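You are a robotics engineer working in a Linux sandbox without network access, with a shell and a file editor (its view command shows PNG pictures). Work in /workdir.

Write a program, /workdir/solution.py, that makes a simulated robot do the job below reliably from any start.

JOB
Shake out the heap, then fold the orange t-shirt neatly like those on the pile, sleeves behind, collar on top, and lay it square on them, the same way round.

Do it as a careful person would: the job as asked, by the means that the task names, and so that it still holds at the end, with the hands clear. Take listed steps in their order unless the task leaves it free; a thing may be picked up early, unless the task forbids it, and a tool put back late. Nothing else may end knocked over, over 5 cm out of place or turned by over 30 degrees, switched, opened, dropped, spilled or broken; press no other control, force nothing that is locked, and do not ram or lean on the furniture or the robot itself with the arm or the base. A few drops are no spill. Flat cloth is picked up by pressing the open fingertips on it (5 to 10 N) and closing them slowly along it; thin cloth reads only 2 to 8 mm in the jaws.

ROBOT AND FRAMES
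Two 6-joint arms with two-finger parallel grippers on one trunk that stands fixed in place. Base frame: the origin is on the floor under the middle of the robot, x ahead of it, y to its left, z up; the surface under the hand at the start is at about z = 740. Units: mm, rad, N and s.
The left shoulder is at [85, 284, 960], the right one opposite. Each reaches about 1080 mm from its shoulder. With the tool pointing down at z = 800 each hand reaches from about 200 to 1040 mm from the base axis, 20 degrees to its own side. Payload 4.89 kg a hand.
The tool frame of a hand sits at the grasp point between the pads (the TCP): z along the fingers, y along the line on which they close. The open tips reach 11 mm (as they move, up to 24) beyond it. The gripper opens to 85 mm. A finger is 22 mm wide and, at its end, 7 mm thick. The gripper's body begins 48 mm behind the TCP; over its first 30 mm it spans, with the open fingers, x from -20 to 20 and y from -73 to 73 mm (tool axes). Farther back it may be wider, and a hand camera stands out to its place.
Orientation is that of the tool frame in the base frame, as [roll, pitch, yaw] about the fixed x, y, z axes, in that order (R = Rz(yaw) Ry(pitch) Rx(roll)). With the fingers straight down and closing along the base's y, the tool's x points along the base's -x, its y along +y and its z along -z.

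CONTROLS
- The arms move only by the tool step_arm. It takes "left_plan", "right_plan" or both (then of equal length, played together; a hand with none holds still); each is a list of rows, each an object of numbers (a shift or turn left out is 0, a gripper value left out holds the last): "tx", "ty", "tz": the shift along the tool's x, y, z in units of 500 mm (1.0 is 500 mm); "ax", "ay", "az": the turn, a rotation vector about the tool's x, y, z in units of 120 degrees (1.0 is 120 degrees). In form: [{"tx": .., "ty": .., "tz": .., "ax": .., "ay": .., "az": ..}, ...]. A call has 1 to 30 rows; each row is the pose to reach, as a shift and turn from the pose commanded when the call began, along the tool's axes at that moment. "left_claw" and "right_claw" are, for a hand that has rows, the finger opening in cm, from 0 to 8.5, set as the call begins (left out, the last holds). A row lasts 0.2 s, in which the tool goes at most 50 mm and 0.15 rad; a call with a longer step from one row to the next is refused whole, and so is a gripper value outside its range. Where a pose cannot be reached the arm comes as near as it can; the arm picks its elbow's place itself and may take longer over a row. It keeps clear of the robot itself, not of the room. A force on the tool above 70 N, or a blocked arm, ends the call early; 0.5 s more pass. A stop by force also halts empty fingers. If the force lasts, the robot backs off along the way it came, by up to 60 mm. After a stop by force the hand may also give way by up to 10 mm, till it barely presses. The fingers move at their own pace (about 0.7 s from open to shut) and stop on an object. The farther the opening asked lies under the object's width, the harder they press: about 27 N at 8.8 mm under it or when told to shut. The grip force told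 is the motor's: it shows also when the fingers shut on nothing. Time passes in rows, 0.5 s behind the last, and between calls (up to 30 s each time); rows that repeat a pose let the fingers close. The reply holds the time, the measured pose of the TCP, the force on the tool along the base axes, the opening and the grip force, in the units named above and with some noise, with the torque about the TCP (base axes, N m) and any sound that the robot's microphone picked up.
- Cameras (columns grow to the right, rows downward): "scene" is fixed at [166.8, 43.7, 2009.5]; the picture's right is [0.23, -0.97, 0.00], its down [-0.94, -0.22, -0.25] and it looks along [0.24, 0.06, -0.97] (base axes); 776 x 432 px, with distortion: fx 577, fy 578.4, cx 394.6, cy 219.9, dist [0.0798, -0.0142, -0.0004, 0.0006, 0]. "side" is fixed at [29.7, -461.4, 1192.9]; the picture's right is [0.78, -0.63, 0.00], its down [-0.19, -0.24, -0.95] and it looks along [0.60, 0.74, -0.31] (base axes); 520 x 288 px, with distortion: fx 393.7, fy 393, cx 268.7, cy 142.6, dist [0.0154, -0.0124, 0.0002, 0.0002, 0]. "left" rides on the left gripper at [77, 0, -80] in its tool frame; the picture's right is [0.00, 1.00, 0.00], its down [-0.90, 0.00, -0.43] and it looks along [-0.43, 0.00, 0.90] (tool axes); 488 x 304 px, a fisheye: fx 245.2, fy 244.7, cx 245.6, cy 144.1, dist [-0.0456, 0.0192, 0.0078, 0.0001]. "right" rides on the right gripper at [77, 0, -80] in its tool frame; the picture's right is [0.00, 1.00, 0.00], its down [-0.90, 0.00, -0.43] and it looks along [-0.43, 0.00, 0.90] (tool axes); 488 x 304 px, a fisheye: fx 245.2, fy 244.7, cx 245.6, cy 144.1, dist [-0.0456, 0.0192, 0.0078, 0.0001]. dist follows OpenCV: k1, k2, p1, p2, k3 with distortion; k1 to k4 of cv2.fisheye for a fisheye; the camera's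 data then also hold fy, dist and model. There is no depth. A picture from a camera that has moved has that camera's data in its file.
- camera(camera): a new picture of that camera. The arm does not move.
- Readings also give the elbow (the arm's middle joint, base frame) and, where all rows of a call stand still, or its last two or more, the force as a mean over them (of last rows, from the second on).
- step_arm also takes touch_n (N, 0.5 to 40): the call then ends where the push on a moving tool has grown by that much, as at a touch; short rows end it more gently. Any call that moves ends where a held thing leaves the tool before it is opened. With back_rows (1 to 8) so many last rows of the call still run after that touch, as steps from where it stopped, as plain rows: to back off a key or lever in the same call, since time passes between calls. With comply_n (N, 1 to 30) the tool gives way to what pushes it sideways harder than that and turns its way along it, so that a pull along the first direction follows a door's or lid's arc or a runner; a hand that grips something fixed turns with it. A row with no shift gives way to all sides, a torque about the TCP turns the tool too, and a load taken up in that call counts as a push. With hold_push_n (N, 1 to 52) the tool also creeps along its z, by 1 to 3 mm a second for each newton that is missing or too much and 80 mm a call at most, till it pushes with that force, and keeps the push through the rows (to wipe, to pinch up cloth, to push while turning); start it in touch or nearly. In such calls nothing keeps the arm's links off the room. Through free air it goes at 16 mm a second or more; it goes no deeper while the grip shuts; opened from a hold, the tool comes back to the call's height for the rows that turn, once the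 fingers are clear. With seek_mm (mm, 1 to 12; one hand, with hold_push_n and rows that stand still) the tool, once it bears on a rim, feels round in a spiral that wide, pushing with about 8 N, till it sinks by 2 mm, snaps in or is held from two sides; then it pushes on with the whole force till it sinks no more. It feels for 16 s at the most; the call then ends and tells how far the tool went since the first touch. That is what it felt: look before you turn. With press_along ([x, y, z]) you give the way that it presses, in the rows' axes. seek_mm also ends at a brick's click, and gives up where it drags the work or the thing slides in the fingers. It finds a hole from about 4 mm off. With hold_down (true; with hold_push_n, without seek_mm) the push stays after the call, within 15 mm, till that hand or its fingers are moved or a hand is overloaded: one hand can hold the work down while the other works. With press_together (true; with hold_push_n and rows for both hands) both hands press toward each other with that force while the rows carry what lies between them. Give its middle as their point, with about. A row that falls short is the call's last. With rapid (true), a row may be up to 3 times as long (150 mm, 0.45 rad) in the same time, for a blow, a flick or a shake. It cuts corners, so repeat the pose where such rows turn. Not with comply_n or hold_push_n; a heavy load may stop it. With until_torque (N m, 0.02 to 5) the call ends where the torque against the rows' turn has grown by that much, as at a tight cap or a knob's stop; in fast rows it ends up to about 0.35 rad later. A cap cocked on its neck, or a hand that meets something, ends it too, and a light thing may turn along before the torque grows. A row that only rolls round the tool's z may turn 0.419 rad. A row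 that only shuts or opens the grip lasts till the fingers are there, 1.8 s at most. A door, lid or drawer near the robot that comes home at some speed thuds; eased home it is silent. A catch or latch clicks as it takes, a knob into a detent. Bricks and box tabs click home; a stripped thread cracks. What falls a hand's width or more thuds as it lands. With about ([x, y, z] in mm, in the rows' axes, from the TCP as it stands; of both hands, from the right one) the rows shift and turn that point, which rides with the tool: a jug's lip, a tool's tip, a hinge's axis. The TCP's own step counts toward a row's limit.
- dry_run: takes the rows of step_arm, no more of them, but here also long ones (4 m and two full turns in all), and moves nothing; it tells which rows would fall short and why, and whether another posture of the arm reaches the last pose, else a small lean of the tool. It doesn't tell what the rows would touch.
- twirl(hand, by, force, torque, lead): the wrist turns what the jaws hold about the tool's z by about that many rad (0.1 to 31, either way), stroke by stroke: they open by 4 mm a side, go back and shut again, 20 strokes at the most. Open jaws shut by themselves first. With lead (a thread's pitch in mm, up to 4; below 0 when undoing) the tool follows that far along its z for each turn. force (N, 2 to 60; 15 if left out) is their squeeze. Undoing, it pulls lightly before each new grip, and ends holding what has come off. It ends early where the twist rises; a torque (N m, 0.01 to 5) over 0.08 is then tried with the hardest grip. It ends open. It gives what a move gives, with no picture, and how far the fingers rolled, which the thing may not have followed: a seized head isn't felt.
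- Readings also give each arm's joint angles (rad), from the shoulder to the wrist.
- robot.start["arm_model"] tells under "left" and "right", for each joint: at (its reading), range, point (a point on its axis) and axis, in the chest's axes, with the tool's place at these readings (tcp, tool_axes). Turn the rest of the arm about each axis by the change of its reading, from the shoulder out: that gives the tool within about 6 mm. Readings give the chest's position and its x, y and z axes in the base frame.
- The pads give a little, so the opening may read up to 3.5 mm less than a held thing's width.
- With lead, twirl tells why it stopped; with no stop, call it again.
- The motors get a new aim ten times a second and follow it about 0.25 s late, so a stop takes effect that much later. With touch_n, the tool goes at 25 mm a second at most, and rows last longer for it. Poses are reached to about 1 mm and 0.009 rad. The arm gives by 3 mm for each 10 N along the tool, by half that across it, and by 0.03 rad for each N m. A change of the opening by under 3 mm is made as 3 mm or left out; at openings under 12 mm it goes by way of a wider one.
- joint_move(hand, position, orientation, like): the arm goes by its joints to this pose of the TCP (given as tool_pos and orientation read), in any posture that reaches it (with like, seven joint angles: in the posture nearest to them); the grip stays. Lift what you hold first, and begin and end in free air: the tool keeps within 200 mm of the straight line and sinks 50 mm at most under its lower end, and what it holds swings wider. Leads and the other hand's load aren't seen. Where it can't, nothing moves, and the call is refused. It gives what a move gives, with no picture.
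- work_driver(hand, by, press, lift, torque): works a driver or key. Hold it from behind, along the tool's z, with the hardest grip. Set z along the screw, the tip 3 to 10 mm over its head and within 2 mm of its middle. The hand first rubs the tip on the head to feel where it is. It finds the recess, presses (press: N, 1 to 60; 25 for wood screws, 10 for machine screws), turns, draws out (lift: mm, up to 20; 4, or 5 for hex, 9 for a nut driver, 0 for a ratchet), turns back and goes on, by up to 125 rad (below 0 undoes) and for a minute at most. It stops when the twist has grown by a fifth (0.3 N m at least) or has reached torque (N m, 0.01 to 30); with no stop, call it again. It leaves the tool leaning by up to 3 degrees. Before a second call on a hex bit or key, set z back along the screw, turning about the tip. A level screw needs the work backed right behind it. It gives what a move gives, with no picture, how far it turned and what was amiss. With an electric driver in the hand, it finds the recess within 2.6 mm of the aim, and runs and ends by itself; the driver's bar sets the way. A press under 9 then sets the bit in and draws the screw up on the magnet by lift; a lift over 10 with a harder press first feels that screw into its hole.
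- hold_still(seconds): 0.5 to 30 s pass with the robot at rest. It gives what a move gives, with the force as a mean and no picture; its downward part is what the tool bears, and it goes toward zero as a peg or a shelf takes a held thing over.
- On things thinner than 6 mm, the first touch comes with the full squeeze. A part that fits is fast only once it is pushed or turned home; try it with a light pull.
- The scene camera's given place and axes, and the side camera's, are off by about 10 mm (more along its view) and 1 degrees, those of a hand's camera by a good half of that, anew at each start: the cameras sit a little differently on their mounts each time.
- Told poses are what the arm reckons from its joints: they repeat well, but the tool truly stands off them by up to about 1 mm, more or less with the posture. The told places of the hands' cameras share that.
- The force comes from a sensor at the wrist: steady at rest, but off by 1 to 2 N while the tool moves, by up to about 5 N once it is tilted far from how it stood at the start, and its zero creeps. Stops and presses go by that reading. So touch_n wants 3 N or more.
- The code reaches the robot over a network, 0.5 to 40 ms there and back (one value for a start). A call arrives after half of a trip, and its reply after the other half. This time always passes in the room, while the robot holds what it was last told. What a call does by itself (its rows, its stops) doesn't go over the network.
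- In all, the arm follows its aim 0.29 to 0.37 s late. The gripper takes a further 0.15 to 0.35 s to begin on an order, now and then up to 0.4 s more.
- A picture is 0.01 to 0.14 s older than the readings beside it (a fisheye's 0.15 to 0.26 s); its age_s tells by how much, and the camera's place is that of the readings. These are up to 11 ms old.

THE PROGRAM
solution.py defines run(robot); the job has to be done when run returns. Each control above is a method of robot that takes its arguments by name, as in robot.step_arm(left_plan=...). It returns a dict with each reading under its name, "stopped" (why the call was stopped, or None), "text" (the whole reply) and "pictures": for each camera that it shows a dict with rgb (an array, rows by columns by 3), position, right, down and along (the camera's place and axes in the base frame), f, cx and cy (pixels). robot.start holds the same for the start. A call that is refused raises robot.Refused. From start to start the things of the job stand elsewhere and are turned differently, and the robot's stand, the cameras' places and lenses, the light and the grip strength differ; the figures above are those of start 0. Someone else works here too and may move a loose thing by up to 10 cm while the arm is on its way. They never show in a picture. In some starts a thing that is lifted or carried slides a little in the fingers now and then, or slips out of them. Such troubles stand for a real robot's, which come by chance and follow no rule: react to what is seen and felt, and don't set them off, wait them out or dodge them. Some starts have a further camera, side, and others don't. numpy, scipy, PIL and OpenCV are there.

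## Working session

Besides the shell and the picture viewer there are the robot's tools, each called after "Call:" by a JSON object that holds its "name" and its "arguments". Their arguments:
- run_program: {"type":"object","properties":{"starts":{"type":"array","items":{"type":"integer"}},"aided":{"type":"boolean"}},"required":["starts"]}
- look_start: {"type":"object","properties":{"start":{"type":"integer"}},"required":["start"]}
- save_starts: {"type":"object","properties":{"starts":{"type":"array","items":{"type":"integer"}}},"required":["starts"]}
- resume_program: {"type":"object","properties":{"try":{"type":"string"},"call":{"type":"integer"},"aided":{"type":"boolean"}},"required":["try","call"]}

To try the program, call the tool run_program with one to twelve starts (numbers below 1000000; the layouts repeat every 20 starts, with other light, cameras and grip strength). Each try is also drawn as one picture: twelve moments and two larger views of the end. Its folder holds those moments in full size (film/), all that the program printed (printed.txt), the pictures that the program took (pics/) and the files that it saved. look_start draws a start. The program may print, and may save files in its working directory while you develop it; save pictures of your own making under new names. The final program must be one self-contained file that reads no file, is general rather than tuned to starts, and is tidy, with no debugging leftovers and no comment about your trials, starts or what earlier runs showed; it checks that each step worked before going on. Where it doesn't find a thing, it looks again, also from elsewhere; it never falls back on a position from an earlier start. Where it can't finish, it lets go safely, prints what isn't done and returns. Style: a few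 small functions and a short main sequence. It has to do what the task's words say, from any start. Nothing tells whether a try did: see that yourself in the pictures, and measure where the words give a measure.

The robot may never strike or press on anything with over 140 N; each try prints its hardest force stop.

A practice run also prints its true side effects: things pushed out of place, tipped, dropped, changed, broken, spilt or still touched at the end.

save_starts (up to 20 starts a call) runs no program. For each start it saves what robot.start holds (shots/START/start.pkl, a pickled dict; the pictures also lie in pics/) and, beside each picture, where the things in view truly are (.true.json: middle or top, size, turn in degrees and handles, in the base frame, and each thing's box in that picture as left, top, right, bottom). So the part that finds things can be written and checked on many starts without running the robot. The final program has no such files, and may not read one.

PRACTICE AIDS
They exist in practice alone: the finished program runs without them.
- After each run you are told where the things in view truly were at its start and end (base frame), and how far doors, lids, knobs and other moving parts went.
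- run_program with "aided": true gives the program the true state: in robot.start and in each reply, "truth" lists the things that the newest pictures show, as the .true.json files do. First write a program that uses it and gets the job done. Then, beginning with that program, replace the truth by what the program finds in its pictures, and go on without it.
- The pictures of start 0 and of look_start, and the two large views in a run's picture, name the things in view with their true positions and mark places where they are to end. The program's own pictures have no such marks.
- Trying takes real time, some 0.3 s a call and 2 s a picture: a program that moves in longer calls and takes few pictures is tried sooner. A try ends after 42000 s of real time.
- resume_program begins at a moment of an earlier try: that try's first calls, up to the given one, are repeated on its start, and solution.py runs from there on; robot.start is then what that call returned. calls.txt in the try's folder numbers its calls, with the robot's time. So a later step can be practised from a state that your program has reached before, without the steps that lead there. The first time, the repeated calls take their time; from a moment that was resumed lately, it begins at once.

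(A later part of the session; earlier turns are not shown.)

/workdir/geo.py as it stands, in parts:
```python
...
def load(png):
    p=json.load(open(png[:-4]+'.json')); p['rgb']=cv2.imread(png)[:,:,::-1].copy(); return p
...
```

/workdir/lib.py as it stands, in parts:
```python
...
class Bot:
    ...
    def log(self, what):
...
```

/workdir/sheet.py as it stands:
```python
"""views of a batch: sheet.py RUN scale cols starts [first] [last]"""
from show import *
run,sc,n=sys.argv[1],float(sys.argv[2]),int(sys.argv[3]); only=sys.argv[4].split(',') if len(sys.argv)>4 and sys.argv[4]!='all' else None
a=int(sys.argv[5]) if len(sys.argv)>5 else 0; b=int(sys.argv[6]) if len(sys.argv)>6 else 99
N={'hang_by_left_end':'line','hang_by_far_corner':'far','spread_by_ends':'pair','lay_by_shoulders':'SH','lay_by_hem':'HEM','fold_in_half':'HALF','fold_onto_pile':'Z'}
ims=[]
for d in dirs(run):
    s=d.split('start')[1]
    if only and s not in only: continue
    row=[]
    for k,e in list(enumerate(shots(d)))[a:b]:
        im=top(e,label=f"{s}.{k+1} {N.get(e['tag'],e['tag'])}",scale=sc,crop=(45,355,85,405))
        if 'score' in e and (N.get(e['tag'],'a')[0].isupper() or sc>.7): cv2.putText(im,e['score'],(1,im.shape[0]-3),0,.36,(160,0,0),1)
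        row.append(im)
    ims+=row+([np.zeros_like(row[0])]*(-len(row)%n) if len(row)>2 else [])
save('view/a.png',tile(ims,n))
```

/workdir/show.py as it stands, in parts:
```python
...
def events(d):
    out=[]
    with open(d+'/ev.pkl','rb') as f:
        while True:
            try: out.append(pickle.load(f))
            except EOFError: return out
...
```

```bash
cd /workdir && cat dry.py t_dry.py; sed -n 1,200p kin.py | head -80
```

```text
"""kinematic stand-in: plays the program's rows through IK and reports reach and clearance"""
import sys, pickle, numpy as np, kin, os
from scipy.spatial.transform import Rotation as Rot
os.chdir('/tmp')
S={}; exec(open('/workdir/solution.py').read(),S); globals().update({k:v for k,v in S.items() if not k.startswith('__')})
class Fake:
    class Refused(Exception): pass
    def __init__(s):
        s.p={h:PARK[h][:3].copy() for h in HANDS}; s.R={h:axes_of(PARK[h]) for h in HANDS}; s.w={h:85. for h in HANDS}; s.t=0; s.n=0
        s.q={h:kin.solve(h,s.p[h],s.R[h])[0] for h in HANDS}; s.start=s.reply(); s.bad=[]; s.minm=999
    def reply(s):
        r={'t':s.t,'stopped':None,'text':'','pictures':{'right':dict(position=np.zeros(3),right=[1,0,0],down=[0,1,0],along=[0,0,1]),'side':None}}
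        for h in HANDS: r.update({h+'_tool_pos':s.p[h].copy(),h+'_orientation':Rot.from_matrix(s.R[h]).as_euler('xyz'),h+'_grip_width':s.w[h],h+'_ft_force':[0,0,0]})
        return r
    def camera(s,camera): return s.reply()
    def step_arm(s,**a):
        hs=[h for h in HANDS if h+'_plan' in a]; p0={h:s.p[h].copy() for h in hs}; R0=dict(s.R); s.n+=1; s.t+=.5; worst={}
        for h in hs:
            if h+'_claw' in a: s.w[h]=max(3,a[h+'_claw']*10)
        for i in range(len(a[hs[0]+'_plan'])):
            s.t+=.2; moved=False
            for h in hs:
                r=a[h+'_plan'][i]; p=p0[h]+R0[h]@[r['tx'],r['ty'],r['tz']]*500; R=R0[h]@Rot.from_rotvec(np.radians([r['ax'],r['ay'],r['az']])*120).as_matrix()
                d,t=np.linalg.norm(p-s.p[h]),Rot.from_matrix(s.R[h].T@R).magnitude(); k=3 if a.get('rapid') else 1
                if d>50*k or t>.15*k: print('REFUSED',d,t)
                if d<.5 and t<.01: continue
                moved=True; s.p[h],s.R[h]=p,R; q,e=kin.ik(h,p,R,s.q[h]); s.q[h]=q; rg=np.array(kin.M[h]['range'])
                def flag(k,v):
                    if k not in worst or v<worst[k][0]: worst[k]=(round(v,2),h[0],np.round(p).astype(int).tolist())
                if q[3]<.35: flag('straight',q[3]-e)
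                for j in (0,1,3,4,5,6):
                    m=min(q[j]-rg[j,0],rg[j,1]-q[j])
                    if m<.06 and not(j==3 and q[3]<.5): flag(f'lim{j}',m)
                for k,v in kin.clear(h,q).items():
                    if v[0]<22 and k!='table': flag(k,v[0])
            if moved:
                m=kin.mutual(s.q['left'],s.q['right']); s.minm=min(s.minm,m[0])
                if m[0]<25 and ('mutual' not in worst or m[0]<worst['mutual'][0]): worst['mutual']=(m,np.round(s.p['left']).astype(int).tolist(),np.round(s.p['right']).astype(int).tolist())
        if worst: s.bad.append((s.n,worst))
        return s.reply()
class FPile(Pile):
    def __init__(s,bot=None,top=806.):
        s.top=top; s.centre=np.array(FPile.c[:2],float); s.way=turned(FPile.c[2])[:,0]
        if bot: bot.look(OVER_PILE[0])
FPile.c=(470,-333,0); S['Pile']=FPile
def fake_view(x,y,phi,front=True,halved=False):
    """emblem at x,y, collar heading phi"""
    up=turned(phi)[:,0]; P=np.array([(u,v) for _,u,v in HALF_OUTLINE]); P=np.vstack([P,P[::-1]*(-1,1)]).astype(float)
    if halved: P=np.array([(172,0),(172,241),(-172,241),(-172,0)])
    W=np.array([x,y])+P[:,:1]*left_of(up)+(137-P[:,1:])*up
    rgb=np.full(GRID.shape[:2]+(3,),170,np.float32); cv2.fillPoly(rgb,[cell(W)[:,::-1].round().astype(np.int32)],(170,100,40))
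    if front: cv2.circle(rgb,tuple(int(v) for v in cell((x,y))[::-1]),19,(190,190,190),-1)
    v=View.__new__(View); Patch.__init__(v,rgb,GRID[...,1]>-400); v.pile=FPile(); v.outline=Outline(v); v.front_up=front
    return v
def trial(label,fn,*view):
    f=Fake(); b=Bot(f); b.keep=lambda **k:0; b.note=lambda *k:0
    b.look(pose(640,MIDDLE,1100)); t=f.t; fn(b,*view); b.look(pose(470,MIDDLE,1130,0,-12))
    print(label,f"{f.t-t:.0f}s min mutual {f.minm}"); [print('    ',x) for x in f.bad]
from dry import *
e=np.array([1.,0])
for p in ((500,150),(700,360),(340,300),(760,-50)): trial(f'line{p}',hang_by,np.array(p,float),e)
class V: pass
for l,r in (((660,340),(360,-110)),((500,350),(500,-120))):
    v=V(); w=unit(np.subtract(l,r)*1.); v.ends=lambda:((np.array(l,float),w),(np.array(r,float),-w)); trial(f'pair{l}',spread_by_ends,v)
for x,y,phi,fr in ((480,0,-45,1),(480,180,45,1),(480,0,-45,0),(480,180,45,0),(520,200,85,1),(520,-20,-85,1),(640,90,0,1),(450,90,180,0)):
    trial(f'shoulders{x,y,phi,fr}',lay_by_shoulders,fake_view(x,y,phi,fr))
for x,y,phi,fr in ((480,200,90,1),(480,200,100,1),(480,200,80,1),(650,90,0,1),(650,90,0,0),(480,200,90,0)):
    trial(f'hem{x,y,phi,fr}',lay_by_hem,fake_view(x,y,phi,fr))
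trial('half',fold_in_half,fake_view(660,90,0))
for c in ((421,-333,8),(421,-333,-8),(530,-333,8),(530,-333,-8)):
    FPile.c=c; trial(f'z{c}',lambda b,v:(fold_onto_pile(b,v),pat(b,v.pile)),fake_view(505,90,0,1,1))
"""offline clearance checker"""
import numpy as np, pickle
from scipy.spatial.transform import Rotation as Rot
from scipy.optimize import least_squares
from lib import tool
M=pickle.load(open('/workdir/shots/0/start.pkl','rb'))['arm_model']
def fk(hand,q):
    m=M[hand]; R=np.eye(3); t=np.zeros(3); pts=[];ax=[]
    for i in range(7):
        p=R@np.array(m['point'][i])+t; a=R@np.array(m['axis'][i]); pts.append(p+[0,0,960]); ax.append(a)
        if i==2: continue
        D=Rot.from_rotvec(a/np.linalg.norm(a)*(q[i]-m['at'][i])).as_matrix()
        R=D@R; t=D@(t-p)+p
    return R@np.array(m['tcp'])+t+[0,0,960], R@np.array(m['tool_axes']).T, pts, ax
def ik(hand,p,R,q0=None):
    q0=np.array(M[hand]['at'] if q0 is None else q0,float)
    def f(q):
        a,b,_,_=fk(hand,q); return np.r_[a-p,300*Rot.from_matrix(b.T@R).as_rotvec(),(q-q0)*.01]
    r=least_squares(f,q0,method='lm'); return r.x,np.linalg.norm(r.fun[:6])
def capsules(hand,q):
    p,R,P,A=fk(hand,q)
    s=1 if hand=='left' else -1
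    out=A[1]*s   # outward
    c={'upper':(P[1],P[3]-out*131,55),'elbow':(P[3]-out*190,P[3]+out*20,60),'fore':(P[3],P[4],42),'w1':(P[4]+out*38,P[5],42)}
    u=P[6]+R[:,2]*-100; d=(u-P[5])/100
    c['w2']=(P[5]-d*20,u,42); c['w3']=(u-R[:,2]*20,p-R[:,2]*95,42)
    c['grip']=(p-R[:,2]*60+R[:,1]*50,p-R[:,2]*60-R[:,1]*50,22)
    c['cam']=(p-R[:,2]*90+R[:,0]*80,p-R[:,2]*110+R[:,0]*40,20)
    return c
def pts(c,n=12): return c[0]+np.linspace(0,1,n)[:,None]*(c[1]-c[0])
def clear(hand,q):
    res={}
    for k,c in capsules(hand,q).items():
        P=pts(c); r=c[2]
        sh=np.hypot(np.maximum(0,740-P[:,0]),np.maximum(0,1420-P[:,2])).min()-r
        for n,v in (('side',585-np.abs(P[:,1]).max()-r),('back',935-P[:,0].max()-r),('shelf',sh),('table',P[:,2].min()-740-r)):
            if n not in res or v<res[n][0]: res[n]=(round(v),k)
    return res
def mutual(ql,qr):
    best=(1e9,)
    for k,a in capsules('left',ql).items():
        for l,b in capsules('right',qr).items():
            d=np.linalg.norm(pts(a)[:,None]-pts(b)[None],axis=2).min()-a[2]-b[2]
            if d<best[0]: best=(round(d),k,l)
    return best
def solve(hand,p,R,n=4):
    m=M[hand]; q=np.array(m['at']); p0,R0,_,_=fk(hand,q); rv=Rot.from_matrix(R0.T@R).as_rotvec()
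    for s in np.arange(1,n+1)/n:
        q,e=ik(hand,p0+s*(np.array(p)-p0),R0@Rot.from_rotvec(s*rv).as_matrix(),q)
    return q,e
def check(left=None,right=None):
    qs={}
    for h,g in (('left',left),('right',right)):
        if g is None: continue
        q,e=solve(h,*g); qs[h]=q
        rg=np.array(M[h]['range']); bad=[i for i in range(7) if i!=2 and not rg[i,0]<q[i]<rg[i,1]]
        print(h,g[0],'err %.0f'%e,np.round(q,2),clear(h,q),'LIMIT %s'%bad if bad else '')
    if len(qs)==2: print('   mutual',mutual(qs['left'],qs['right']))
def ck(l=None,r=None,label=''):
    qs={};s=label
    for h,p in (('left',l),('right',r)):
        if p is None: continue
        p=list(p)+[0]*(6-len(p))
        q,e=solve(h,p[:3],tool(*p[3:])) if abs(p[3])<170 else solve(h,p[:3],tool(np.sign(p[3])*170,*p[4:])); qs[h]=q
        rg=np.array(M[h]['range']); bad=[i for i in range(7) if i!=2 and not rg[i,0]+.03<q[i]<rg[i,1]-.03]
        c=clear(h,q)
        s+=f" {h[0]}{np.round(p).astype(int).tolist()} el{q[3]:.2f}"+(f' ERR{e:.0f}' if e>1 else '')+(f' LIM{bad}' if bad else '')+''.join(f' {k}{v}' for k,v in c.items() if v[0]<45 and k!='table')
    if len(qs)==2: s+=f" mutual{mutual(qs['left'],qs['right'])}"
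    print(s)
```

```bash
cd /workdir && python sheet.py 023 0.62 8 0,1,5,6 && python -c "
from PIL import Image; print(Image.open('view/a.png').size)"
```

```text
(1592, 1544)
```

View /workdir/view/a.png

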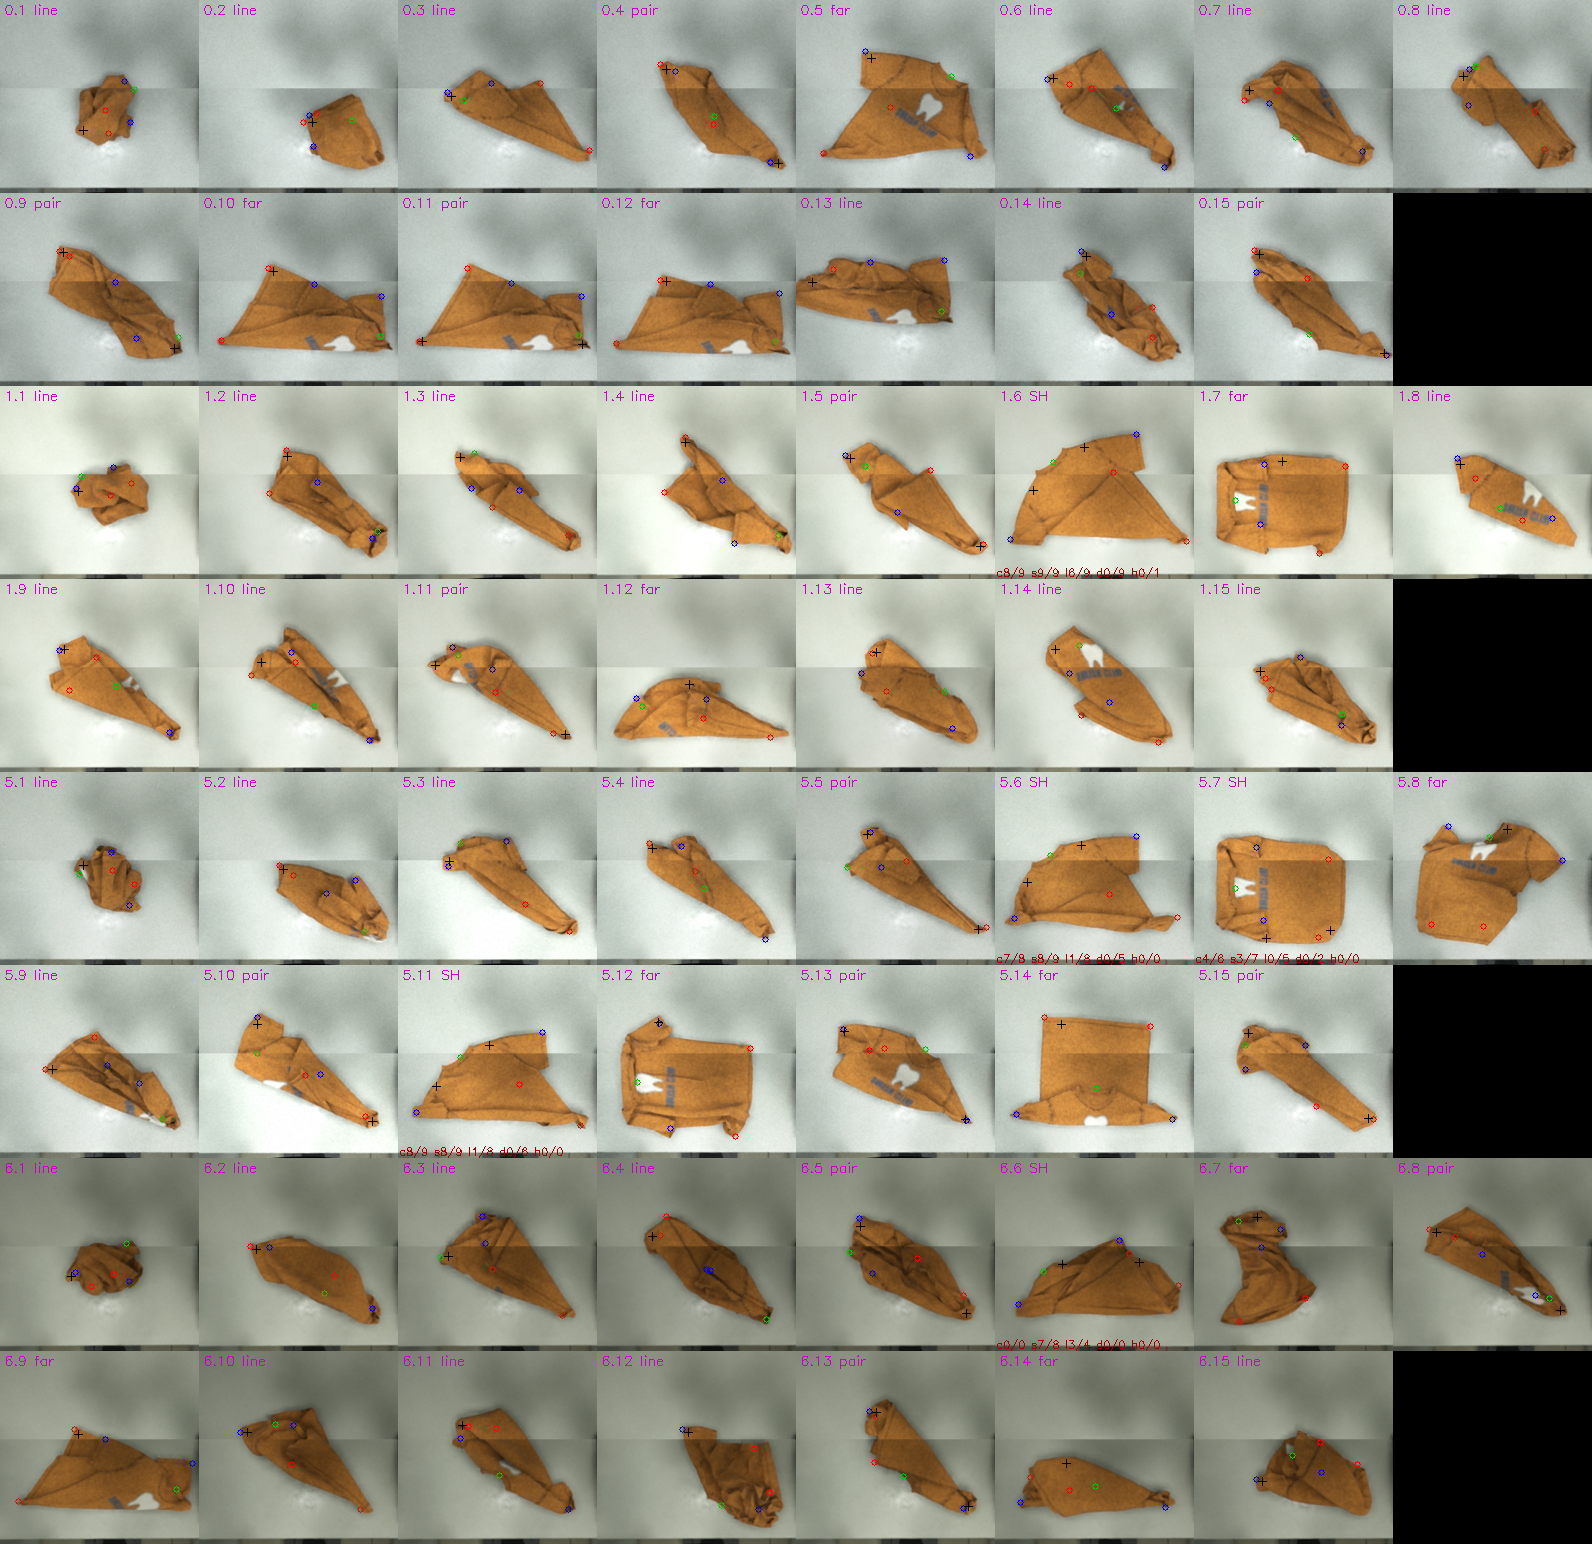

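```bash
cd /workdir && awk '/^VIEW 6 /,/^VIEW 7 /' runs/023_start1/log.txt | cut -c1-230; echo; awk '/^VIEW 3 /,/^VIEW 4 /' runs/023_start1/log.txt | cut -c1-230; cat show.py
```

```text
VIEW 6 t156 lay_by_shoulders c8/9 s9/9 l6/9 d0/9 h0/1 A125 P0.0 L527 turn-140 
[1575.9s t=157.8] step 4 None {'rapid': True}  | l [480, 360, 1200, 0, 0, 0] F[0.2, 0.5, -0.3] w85.1 | r [479, -300, 1149, 0, 0, 0] F[0.6, -0.4, -0.3] w84.9
       C[[353, -195, 744], [574, 40, 754], [358, 372, 744], [698, -32, 748]] N[606, 236, 742] open 0.69 top 763.0
[1577.4s t=159.4] step 5 28 {'rapid': True}  | l [516, 299, 812, 40, 0, 0] F[-0.3, 0.4, -0.1] w28.3 | r [480, -300, 1149, 0, 0, 0] F[0.7, -0.5, -0.2] w84.9
       C[[353, -195, 744], [574, 40, 754], [358, 372, 744], [698, -32, 748]] N[606, 236, 742] open 0.69 top 763.0
[1579.3s t=161.8] step 8 28 {'rapid': True}  | l [517, 300, 812, 40, 0, 0] F[0.2, 0.1, -0.3] w28.3 | r [655, 133, 812, 39, 0, 0] F[0.0, 0.3, -0.4] w28.1
       C[[353, -195, 744], [574, 40, 754], [358, 372, 744], [698, -32, 748]] N[606, 236, 742] open 0.69 top 763.0
[1597.1s t=163.7] step 2 None {'rapid': True}  | l [518, 301, 768, 40, 0, 0] F[0.4, 0.3, -0.3] w28.3 | r [654, 133, 768, 40, 0, 0] F[0.7, -0.1, 0.0] w28.1
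       C[[353, -195, 744], [574, 40, 754], [358, 372, 744], [698, -32, 748]] N[606, 236, 742] open 0.69 top 763.0
[1612.6s t=164.8] step 2 None {'hold_push_n': 6}  | l [518, 301, 765, 40, 0, 0] F[-0.3, 0.5, 4.1] w28.3 | r [654, 133, 766, 40, 0, 0] F[-0.7, -1.4, 7.2] w28.1
       C[[353, -195, 744], [574, 41, 754], [358, 372, 744], [698, -32, 748]] N[606, 236, 742] open 0.69 top 763.0
[1732.0s t=170.4] step 1 0 {'hold_push_n': 6}  | l [518, 300, 766, 40, 0, 0] F[0.3, -2.3, 7.4] w3.9 | r [654, 134, 767, 40, 0, 0] F[-1.6, 0.8, 5.6] w2.8
       C[[360, -196, 745], [573, 46, 757], [369, 375, 744], [699, -17, 748]] N[601, 234, 743] open 0.67 top 762.0
[1777.1s t=172.9] step 8 None {'rapid': True}  | l [520, 195, 1337, 0, 20, 0] F[0.4, -1.9, -0.8] w3.7 | r [520, -16, 1337, 0, 20, 0] F[0.4, 0.9, -0.6] w2.8
       C[[459, -87, 887], [498, 211, 871], [530, 226, 1155], [548, -23, 1163]] N[550, 94, 1317] open 0.12 top 1325.0
[1795.8s t=174.1] step 2 None {'touch_n': 3} stopped in row 2 (right hand): the force on the tool changed by as much as was asked; the  | l [519, 200, 1337, 0, 20, 0] F[1.1, -3.7, -0.3] w3.7 | r [521, -22, 1337, 0, 20, 0] F[0.1, 3
       C[[445, -51, 885], [477, 195, 872], [534, 238, 1155], [548, -18, 1163]] N[548, 94, 1320] open 0.12 top 1325.0
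stretched 211 222
[1808.5s t=175.0] step 1 None {'rapid': True}  | l [520, 198, 1340, 0, 20, 0] F[0.7, -2.5, -0.9] w3.7 | r [520, -18, 1340, 0, 20, 0] F[0.5, 2.4, -1.0] w2.8
       C[[453, -53, 887], [488, 210, 874], [528, 234, 1158], [550, -19, 1167]] N[549, 95, 1322] open 0.11 top 1328.0
[1845.7s t=177.5] step 9 None {'rapid': True}  | l [521, 198, 1340, 0, 20, 0] F[0.6, -2.9, -0.5] w3.7 | r [519, -18, 1340, 0, 20, 0] F[0.2, 2.3, -0.1] w2.8
       C[[448, -61, 887], [481, 210, 874], [529, 232, 1158], [547, -16, 1165]] N[548, 95, 1322] open 0.12 top 1327.0
[1878.0s t=179.6] step 7 None {'rapid': True}  | l [576, -149, 1250, -90, 15, -30] F[-1.2, -0.5, -0.5] w3.2 | r [362, -151, 1250, -90, 15, -30] F[2.4, 0.7, -1.9] w2.8
       C[[301, -145, 794], [606, -199, 789], [627, -178, 1075], [393, -179, 1077]] N[481, -182, 1237] open 0.12 top 1244.0
[1938.3s t=182.6] step 12 None {'rapid': True}  | l [590, 308, 770, -90, 0, 9] F[-4.0, -1.6, 10.2] w3.2 | r [371, 310, 773, -90, 0, 10] F[3.4, -1.3, 3.9] w2.8
       C[[312, 20, 743], [595, -66, 742], [609, 190, 765], [407, 208, 760]] N[487, 290, 749] open 0.64 top 778.0
[1984.8s t=185.1] step 1 30 {}  | l [589, 309, 772, -90, 0, 10] F[-0.1, 1.0, 0.3] w30.4 | r [372, 309, 774, -90, 0, 10] F[0.4, -0.3, 0.5] w29.7
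       C[[312, 20, 743], [595, -64, 742], [602, 196, 765], [407, 208, 760]] N[484, 288, 748] open 0.64 top 778.0
[1996.1s t=186.0] step 1 None {'rapid': True}  | l [591, 296, 838, -90, 0, 10] F[-0.1, 0.4, -0.3] w30.4 | r [371, 297, 839, -90, 0, 10] F[0.7, 0.2, -0.2] w29.9
       C[[312, 20, 743], [595, -64, 742], [602, 195, 765], [407, 208, 760]] N[484, 289, 748] open 0.65 top 777.0
[2004.1s t=187.8] step 6 None {'rapid': True}  | l [620, 359, 1100, 0, 0, 0] F[-0.1, 0.6, -0.5] w30.4 | r [370, 298, 840, -90, 0, 10] F[-0.1, -0.1, 0.5] w29.9
       C[[312, 20, 743], [595, -64, 742], [602, 195, 765], [407, 208, 760]] N[484, 289, 748] open 0.65 top 777.0
[2005.9s t=190.2] step 8 None {'rapid': True}  | l [620, 359, 1100, 0, 0, 0] F[0.2, 0.8, -0.6] w30.4 | r [483, -299, 1150, 0, 0, 0] F[-0.3, 0.2, -0.5] w29.9
       C[[312, 20, 743], [595, -64, 742], [602, 195, 765], [407, 208, 760]] N[484, 289, 748] open 0.65 top 777.0
[2007.5s t=192.0] step 5 85 {'rapid': True}  | l [480, 360, 1200, 0, 0, 0] F[0.1, 0.5, -0.5] w85.1 | r [470, 90, 1130, 0, -12, 0] F[0.2, -0.6, -0.3] w85.1
       C[[312, 20, 743], [595, -64, 742], [602, 195, 765], [407, 208, 760]] N[484, 289, 748] open 0.65 top 777.0
[2008.1s t=192.0] camera  | l [480, 360, 1200, 0, 0, 0] F[0.1, 0.5, -0.5] w85.1 | r [470, 90, 1130, 0, -12, 0] F[0.2, -0.6, -0.3] w85.1
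       C[[312, 20, 743], [595, -64, 742], [602, 195, 765], [407, 208, 760]] N[484, 289, 748] open 0.65 top 777.0
[2009.0s t=193.3] step 3 85 {'rapid': True}  | l [480, 360, 1200, 0, 0, 0] F[0.1, 0.6, -0.3] w85.1 | r [640, 90, 1100, 0, 0, 0] F[0.4, -0.4, -0.2] w85.1
       C[[312, 20, 743], [595, -64, 742], [602, 195, 765], [407, 208, 760]] N[484, 289, 748] open 0.65 top 777.0
[2009.5s t=193.3] camera  | l [480, 360, 1200, 0, 0, 0] F[0.1, 0.6, -0.3] w85.1 | r [640, 90, 1100, 0, 0, 0] F[0.4, -0.4, -0.2] w85.1
       C[[312, 20, 743], [595, -64, 742], [602, 195, 765], [407, 208, 760]] N[484, 289, 748] open 0.65 top 777.0
VIEW 7 t193 hang_by_far_corner c3/6 s0/9 l0/6 d0/2 h0/1 A120 P5.8 L437 turn-119 

VIEW 3 t69 hang_by_left_end c2/5 s2/8 l0/4 d0/0 h0/0 A48 P0.0 L459 turn-58 
[ 587.3s t=72.1] step 4 None {'rapid': True}  | l [480, 360, 1200, 0, 0, 0] F[0.3, 0.3, -0.4] w85.1 | r [477, -299, 1150, 0, 0, 0] F[0.2, -0.4, -0.1] w85.1
       C[[371, -128, 774], [462, 120, 751], [524, 186, 741], [518, 31, 741]] N[635, 177, 755] open 0.28 top 798.0
[ 589.2s t=74.5] step 9 30 {'rapid': True}  | l [622, 221, 812, -142, 0, 0] F[-0.4, 0.6, 0.4] w29.7 | r [477, -299, 1150, 0, 0, 0] F[0.1, 0.0, 0.2] w85.1
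       C[[371, -128, 774], [462, 120, 751], [524, 186, 741], [518, 31, 741]] N[635, 177, 755] open 0.28 top 798.0
[ 599.1s t=75.6] step 2 None {'rapid': True}  | l [622, 222, 768, -142, 0, 0] F[0.1, 0.4, 0.2] w29.7 | r [477, -299, 1150, 0, 0, 0] F[0.5, -0.4, -0.1] w85.1
       C[[372, -128, 774], [462, 121, 751], [524, 186, 741], [518, 31, 741]] N[633, 172, 745] open 0.28 top 798.0
[ 613.9s t=76.6] step 2 None {'hold_push_n': 6}  | l [622, 222, 764, -142, 0, 0] F[-1.2, 0.2, 4.1] w29.7 | r [477, -299, 1150, 0, 0, 0] F[0.3, -0.4, 0.0] w85.1
       C[[372, -128, 774], [461, 121, 751], [524, 186, 741], [518, 31, 741]] N[633, 172, 744] open 0.28 top 798.0
[ 712.4s t=82.3] step 1 0 {'hold_push_n': 6}  | l [623, 222, 765, -142, 0, 0] F[-1.4, 0.6, 7.5] w3.9 | r [477, -299, 1150, 0, 0, 0] F[0.3, -0.3, 0.0] w85.1
       C[[373, -128, 774], [461, 121, 751], [523, 186, 741], [518, 31, 741]] N[629, 184, 743] open 0.27 top 798.0
[ 740.6s t=84.1] step 6 None {'rapid': True}  | l [636, 340, 1347, -90, 25, 0] F[1.2, -0.4, -1.5] w3.9 | r [477, -299, 1150, 0, 0, 0] F[0.3, 0.3, -0.5] w85.1
       C[[710, 345, 845], [650, 326, 886], [637, 372, 1158], [699, 353, 1034]] N[663, 329, 1314] open 0.08 top 1347.0
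[ 769.7s t=86.5] step 9 None {'rapid': True}  | l [636, 340, 1347, -90, 25, 0] F[1.0, -0.7, -0.8] w3.9 | r [477, -299, 1150, 0, 0, 0] F[-0.4, -0.3, -0.1] w85.1
       C[[697, 315, 840], [618, 329, 884], [622, 362, 1157], [702, 332, 1031]] N[664, 328, 1313] open 0.08 top 1347.0
[ 833.1s t=90.0] step 14 None {'rapid': True}  | l [351, -133, 777, -120, 0, 0] F[0.1, 1.2, 0.9] w3.9 | r [477, -299, 1150, 0, 0, 0] F[0.4, -0.1, -0.3] w85.1
       C[[688, 137, 762], [510, 206, 749], [354, -13, 741], [551, 19, 779]] N[369, -150, 770] open 0.33 top 792.0
[ 860.0s t=91.2] step 1 30 {}  | l [351, -133, 776, -120, 0, 0] F[-0.5, 0.6, 0.3] w29.9 | r [477, -299, 1150, 0, 0, 0] F[0.0, -0.4, -0.3] w85.1
       C[[689, 137, 761], [510, 205, 749], [350, -22, 741], [551, 20, 778]] N[381, -155, 770] open 0.33 top 792.0
[ 876.7s t=92.1] step 1 None {'rapid': True}  | l [352, -133, 846, -120, 0, 0] F[0.1, 0.2, -0.2] w29.9 | r [477, -299, 1150, 0, 0, 0] F[0.8, -0.2, -0.5] w85.1
       C[[689, 137, 761], [510, 205, 749], [347, -19, 741], [550, 20, 778]] N[373, -161, 782] open 0.33 top 791.0
[ 893.7s t=94.1] step 7 85 {'rapid': True}  | l [480, 359, 1201, 0, 0, 0] F[-0.4, 0.4, 0.3] w85.1 | r [471, 91, 1129, 0, -12, 0] F[-0.4, -1.1, -0.4] w85.1
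       C[[689, 137, 761], [510, 206, 749], [347, -19, 741], [550, 20, 778]] N[373, -161, 782] open 0.33 top 791.0
[ 894.3s t=94.1] camera  | l [480, 359, 1201, 0, 0, 0] F[-0.4, 0.4, 0.3] w85.1 | r [471, 91, 1129, 0, -12, 0] F[-0.4, -1.1, -0.4] w85.1
       C[[689, 137, 761], [510, 206, 749], [347, -19, 741], [550, 20, 778]] N[373, -161, 782] open 0.33 top 791.0
[ 896.0s t=96.3] step 3 85 {'rapid': True}  | l [480, 361, 1200, 0, 0, 0] F[0.3, 0.2, -0.2] w85.1 | r [640, 90, 1100, 0, 0, 0] F[0.2, -0.1, -0.6] w85.1
       C[[689, 137, 761], [510, 206, 749], [347, -19, 741], [550, 20, 778]] N[373, -161, 782] open 0.33 top 791.0
[ 896.7s t=96.3] camera  | l [480, 361, 1200, 0, 0, 0] F[0.3, 0.2, -0.2] w85.1 | r [640, 90, 1100, 0, 0, 0] F[0.2, -0.1, -0.6] w85.1
       C[[689, 137, 761], [510, 206, 749], [347, -19, 741], [550, 20, 778]] N[373, -161, 782] open 0.33 top 791.0
VIEW 4 t96 hang_by_left_end c1/3 s2/3 l0/7 d0/0 h0/0 A60 P0.0 L465 turn-12 
import sys, pickle, glob, re
from geo import *
def events(d):
    out=[]
    with open(d+'/ev.pkl','rb') as f:
        while True:
            try: out.append(pickle.load(f))
            except EOFError: return out
def dirs(run): return sorted(glob.glob(f'/workdir/runs/{run}_*'),key=lambda d:int(re.search(r'start(\d+)',d).group(1)))

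exec(open('/workdir/lib.py').read()+open('/workdir/vis.py').read())
def merged(e,z=745):
    p=e['pics']
    if len(p)==1: return from_above(p[0],z)
    return np.where(GRID[..., :1] < 570, from_above(p[0], z), from_above(p[1], z))
def top(e,marks=True,label='',z=745,crop=(25,355,50,420),scale=1):
    im=merged(e,z).clip(0,255).astype(np.uint8)
    if scale!=1: im=cv2.resize(im,None,fx=scale,fy=scale,interpolation=cv2.INTER_CUBIC if scale>1 else cv2.INTER_AREA)
    t=e.get('truth')
    px=lambda p:tuple(int(round((v+.5)*scale-.5)) for v in cell(p[:2])[::-1])
    if t and marks:
        for p,c in zip(t['own_corners']+[t['neck']],[(255,0,0),(255,0,0),(0,0,255),(0,0,255),(0,200,0)]):
            cv2.circle(im,px(p),3,c,1)
    for p in e.get('pts',[]): cv2.drawMarker(im,px(p),(0,0,0),cv2.MARKER_CROSS,9)
    c=[int(v*scale) for v in crop]
    im=im[c[0]:c[1],c[2]:c[3]].copy()
    cv2.putText(im,label,(4,14),0,.45,(200,0,200),1)
    return im
def shots(d):
    ev=events(d); out=[]
    for e in ev:
        if 'pics' in e: out.append(e)
        elif e['tag']=='pinch' and out: out[-1].setdefault('pts',[]).extend(v[0] for v in e['at'].values())
    return out
if __name__=='__main__':
    run=sys.argv[1]; sc=float(sys.argv[2]) if len(sys.argv)>2 else .6; first=int(sys.argv[3]) if len(sys.argv)>3 else 0
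    only=sys.argv[4].split(',') if len(sys.argv)>4 else None
    rows=[[top(e,label=d.split('start')[1]+' '+e['tag'],scale=sc) for e in shots(d)[first:]] for d in dirs(run) if not only or d.split('start')[1] in only]
    n=max(map(len,rows)); blank=np.zeros_like(next(r for r in rows if r)[0])
    save('/workdir/view/a.png',tile([im for r in rows for im in r+[blank]*(n-len(r))],n))
```

```bash
cd /workdir && grep -n "def lift_heap" -A22 old/act.py; ls old; ls runs/023_start1 runs/023_start1/film | head -40; head -30 runs/023_start1/calls.txt | cut -c1-200
```

```text
204:def lift_heap(bot, view):
205-    x, y = view.points.mean(0)
206-    bot.move(right=PARK["right"])
207-    bot.move(claw=35, left=[pose(x, y, TABLE + 250, -90), pose(x, y, TABLE + 130, -90)])
208-    bot.move(step=25, left=pose(x, y, TABLE + 66, -90))
209-    bot.hold(["left"], 1, claw=0)
210-    check_grip(bot, ["left"])
211-    hang_and_trail(bot)
212-
213-
214-def hang_by_corner(bot, spot, way):
215-    pinch(bot, 30, left=(*spot, across("left", way, -90)))
216-    hang_and_trail(bot)
217-
218-
219-def spread_by_corners(bot, first, second):
220-    """Takes two corners, draws the cloth taut between them, shakes it and lays it towards the robot."""
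221-    (left, left_way), (right, right_way) = sorted((first, second), key=lambda tip: -tip[0][1])
222-    turn = degrees(left - right) - 90
223-    pinch(bot, 35, left=(*left, across("left", left_way, turn - 90)), right=(*right, across("right", right_way, turn + 90)))
224-    span = apart(bot) - 10
225-    carry(bot, **through(raised(bot, HANDS, 900), abreast(600, 80, 1250, span, lean=25, twist=90)))
226-    span = stretch(bot, 570 - span) - 15
act.py
act_old.py
e_flank.py
e_fold.py
e_head.py
e_pat.py
e_pin.py
e_z.py
exp.py
lib.py
vis.py
vis_old.py
runs/023_start1:
calls.txt
ev.pkl
film
film.png
log.txt
pics
printed.txt
solution.py

runs/023_start1/film:
00_0s.png
01_25s.png
02_45s.png
03_68s.png
04_96s.png
05_124s.png
06_149s.png
07_190s.png
08_246s.png
09_306s.png
10_361s.png
11_440s.png
1 1.4 s step_arm
2 1.4 s camera
3 2.9 s step_arm
4 2.9 s camera
5 4.7 s step_arm
6 4.7 s camera
7 6.4 s step_arm
8 6.4 s camera
9 8.2 s step_arm
10 8.2 s camera
11 9.9 s step_arm
12 9.9 s camera
13 11.6 s step_arm
14 11.7 s camera
15 13.0 s step_arm
16 13.0 s camera
17 14.7 s step_arm
18 14.7 s camera
19 16.4 s step_arm
20 16.4 s camera
21 18.2 s step_arm
22 18.2 s camera
23 20.8 s step_arm
24 20.9 s camera
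25 23.0 s step_arm
26 23.0 s camera
27 24.7 s step_arm
28 26.9 s step_arm
29 28.0 s step_arm
30 29.0 s step_arm
```

```bash
cd /workdir && python - <<'E'
from show import *
ev=events('runs/023_start7')
e=ev[-1]
for t in e['things']: print(t)
E
python ends.py 023 | cut -c1-250
```

```text
{'name': 'orange t-shirt', 'centre': [471.0, -328.0, 821.0], 'corners': [[364.0, -402.0, 819.0], [573.0, -443.0, 816.0], [598.0, -244.0, 820.0], [362.0, -218.0, 818.0]], 'top_z': 850.0, 'own_corners': [[580.0, -322.0, 812.0], [579.0, -378.0, 812.0], [496.0, -297.0, 811.0], [482.0, -372.0, 827.0]], 'lies_open': 0.28, 'neck': [595.0, -336.0, 812.0]}
{'name': 'folded orange t-shirt', 'centre': [472.0, -333.0, 800.0], 'size': [215.0, 244.0, 21.0], 'yaw': -97.0, 'tilt': 0, 'foot_top_z': [789.0, 810.0]}
{'name': 'folded orange t-shirt', 'centre': [473.0, -344.0, 779.0], 'size': [215.0, 244.0, 21.0], 'yaw': -96.0, 'tilt': 0, 'foot_top_z': [767.0, 791.0]}
{'name': 'folded orange t-shirt', 'centre': [479.0, -341.0, 758.0], 'size': [215.0, 244.0, 21.0], 'yaw': -98.0, 'tilt': 0, 'foot_top_z': [746.0, 770.0]}
{'name': 'shirt board', 'centre': [476.0, -337.0, 744.0], 'size': [220.0, 290.0, 8.0], 'yaw': -97.0, 'tilt': 0, 'foot_top_z': [740.0, 748.0]}
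   2 seen far/near/left/right -2 8 3 -5 h50/95 [20. 59.] top 33 corners [[-119 105] [-118 -80] [118 -89] [119 103]] neck [109.   5.] own [[110 29] [104 -40] [-2 30] [1 -34]]
   4 seen far/near/left/right 6 12 9 -2 h50/95 [24. 48.] top 34 corners [[-138 -47] [102 -108] [108 99] [-127 110]] neck [123.  11.] own [[91 40] [78 20] [16 17] [15 -26]]
   7 seen far/near/left/right 8 2 3 -12 h50/95 [18. 32.] top 40 corners [[-99 -82] [114 -97] [114 104] [-123 101]] neck [122.  12.] own [[106 24] [112 -32] [19 39] [15 -37]]
   8 seen far/near/left/right -1 9 0 -3 h50/95 [22. 40.] top 36 corners [[-131 101] [-103 -100] [116 -99] [103 108]] neck [107.  19.] own [[108 47] [112 -33] [21 36] [-7 -20]]
   9 seen far/near/left/right -4 0 -3 -1 h50/95 [23. 38.] top 49 corners [[-120 94] [-80 -103] [122 -92] [110 101]] neck [111.  -1.] own [[111 50] [100 -17] [-22 2] [27 -34]]
  10 seen far/near/left/right 5 1 4 -10 h50/95 [22. 42.] top 52 corners [[-90 -68] [126 -85] [125 105] [-119 94]] neck [116.  11.] own [[125 54] [113 1] [16 42] [17 -34]]
  11 seen far/near/left/right -0 2 4 -4 h50/95 [20. 65.] top 33 corners [[-128 100] [-100 -90] [119 -91] [115 106]] neck [106.  11.] own [[108 29] [111 -39] [7 34] [6 -21]]
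```

View /workdir/view/e.png

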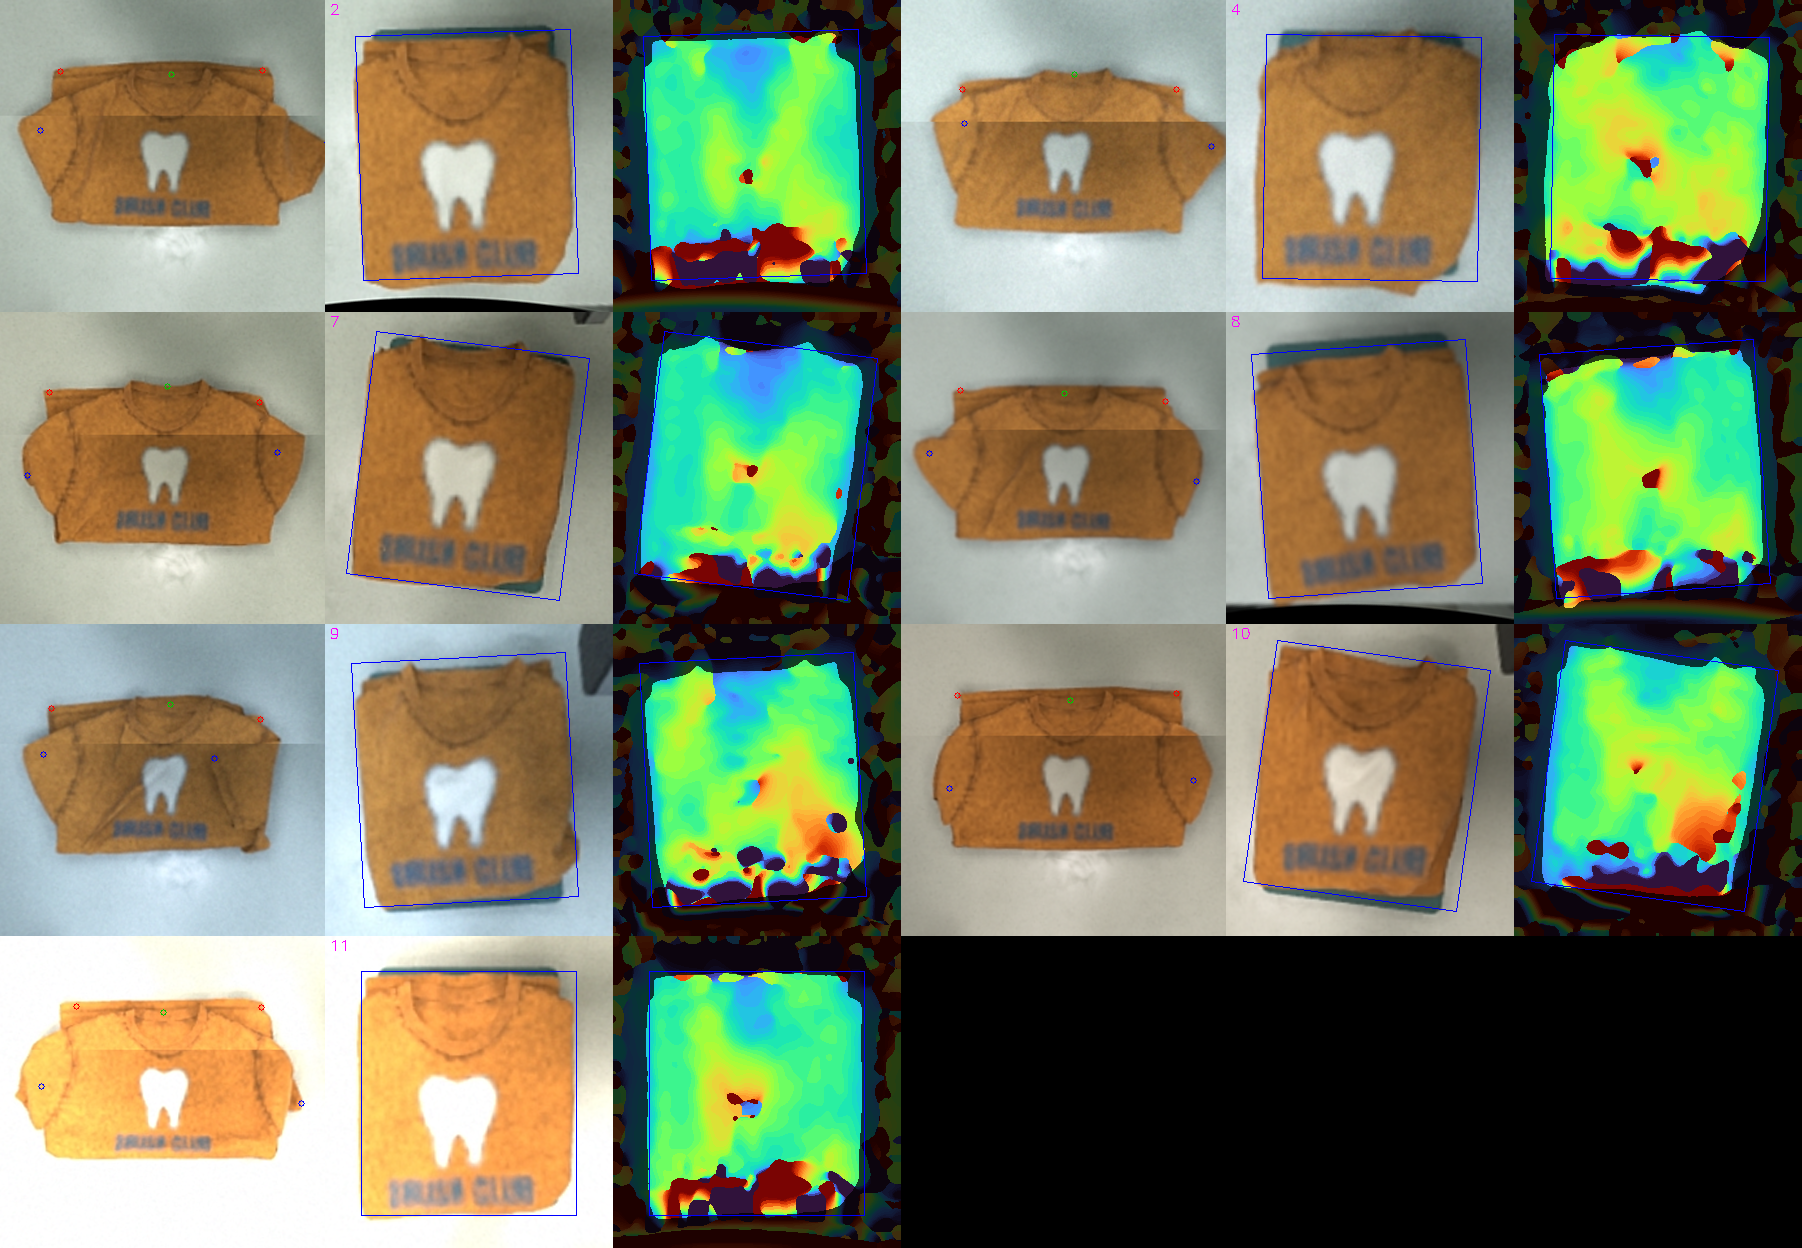

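```bash
cd /workdir && python - <<'E'
import re,glob,collections
W=collections.defaultdict(list)
for d in sorted(glob.glob('runs/023_*')):
    op=None
    for l in open(d+'/log.txt'):
        if l.startswith('VIEW'): op=l.split()[3]
        if 'step 1 0 ' in l:
            w=[float(x) for x in re.findall(r' w([\d.]+)',l)]
            W[op]+= [tuple(x for x in w if x<60)]
for k,v in W.items(): print(k, sorted(x for t in v for x in t) if k.startswith(('hang','spread','lay')) else v)
E
python - <<'E'
import sys; sys.path.insert(0,'/workdir')
from show import *
import glob,json
hs=[]
for s in range(20):
    for f in glob.glob(f'/workdir/shots/{s}/pics/*scene.true.json'):
        t=json.load(open(f)); t=t if isinstance(t,list) else t.get('things',t)
        for x in t:
            if x['name']=='orange t-shirt': hs.append((s,x['top_z'],x['centre'][:2]))
print(hs)
E
```

```text
hang_by_left_end [2.0, 2.1, 2.3, 2.3, 2.3, 2.8, 2.8, 2.9, 3.1, 3.2, 3.2, 3.2, 3.2, 3.2, 3.2, 3.2, 3.6, 3.6, 3.6, 3.6, 3.6, 3.6, 3.6, 3.6, 3.6, 3.6, 3.7, 3.7, 3.9, 4.0, 4.0, 4.0, 4.0, 4.1, 4.1, 4.1, 4.3, 4.3, 4.3, 4.3, 4.4, 4.4, 4.4, 4.4, 4.4, 4.4, 4.4, 4.4, 4.4, 4.8, 4.8, 4.8, 4.8, 5.3, 5.3, 5.5, 6.0, 6.4]
spread_by_ends [1.9, 2.8, 2.8, 2.8, 2.9, 3.0, 3.1, 3.1, 3.1, 3.2, 3.2, 3.2, 3.2, 3.4, 3.6, 3.6, 3.6, 3.6, 3.6, 3.6, 3.7, 3.7, 3.7, 3.7, 4.0, 4.0, 4.0, 4.1, 4.1, 4.1, 4.1, 4.1, 4.3, 4.3, 4.4, 4.8, 4.8, 4.8, 4.8, 5.2, 5.6, 6.3, 6.4, 6.5, 6.5, 7.1, 7.2, 7.2, 7.5, 8.4]
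hang_by_far_corner [0.8, 2.0, 2.0, 2.3, 2.3, 3.2, 3.2, 3.6, 3.6, 3.6, 3.6, 3.9, 4.0, 4.1, 4.3]
lay_by_shoulders [1.6, 2.0, 2.4, 2.4, 2.7, 2.8, 2.9, 2.9, 3.0, 3.0, 3.1, 3.1, 3.1, 3.1, 3.1, 3.1, 3.1, 3.1, 3.2, 3.2, 3.2, 3.2, 3.2, 3.2, 3.6, 3.6, 3.6, 3.9, 4.1, 4.3, 4.3, 4.4, 4.8, 4.8]
lay_by_hem [2.0, 2.3, 2.4, 2.4, 2.4, 2.8, 2.8, 2.8, 2.8, 2.9, 3.1, 4.3]
fold_in_half [(3.2, 3.2), (2.3, 2.3), (2.4, 4.1), (1.6, 3.2), (2.4, 2.8), (1.9, 3.1), (4.2, 3.4), (2.9, 1.9)]
fold_onto_pile [(6.0, 6.9), (6.7, 8.4), (6.9, 5.2), (6.4, 4.8), (5.5, 6.7), (5.7, 6.5), (6.5, 6.0)]
[(0, 834.0, [488.0, 82.0]), (1, 834.0, [506.0, 56.0]), (2, 834.0, [523.0, 84.0]), (3, 834.0, [491.0, 87.0]), (4, 834.0, [487.0, 80.0]), (5, 828.0, [507.0, 68.0]), (6, 828.0, [500.0, 77.0]), (7, 834.0, [495.0, 90.0]), (8, 828.0, [499.0, 74.0]), (9, 834.0, [497.0, 92.0]), (10, 828.0, [508.0, 68.0]), (11, 828.0, [508.0, 81.0]), (12, 834.0, [500.0, 57.0]), (13, 828.0, [508.0, 82.0]), (14, 834.0, [515.0, 92.0]), (15, 834.0, [490.0, 64.0]), (16, 828.0, [512.0, 78.0]), (17, 828.0, [509.0, 69.0]), (18, 834.0, [490.0, 86.0]), (19, 834.0, [488.0, 82.0])]
```

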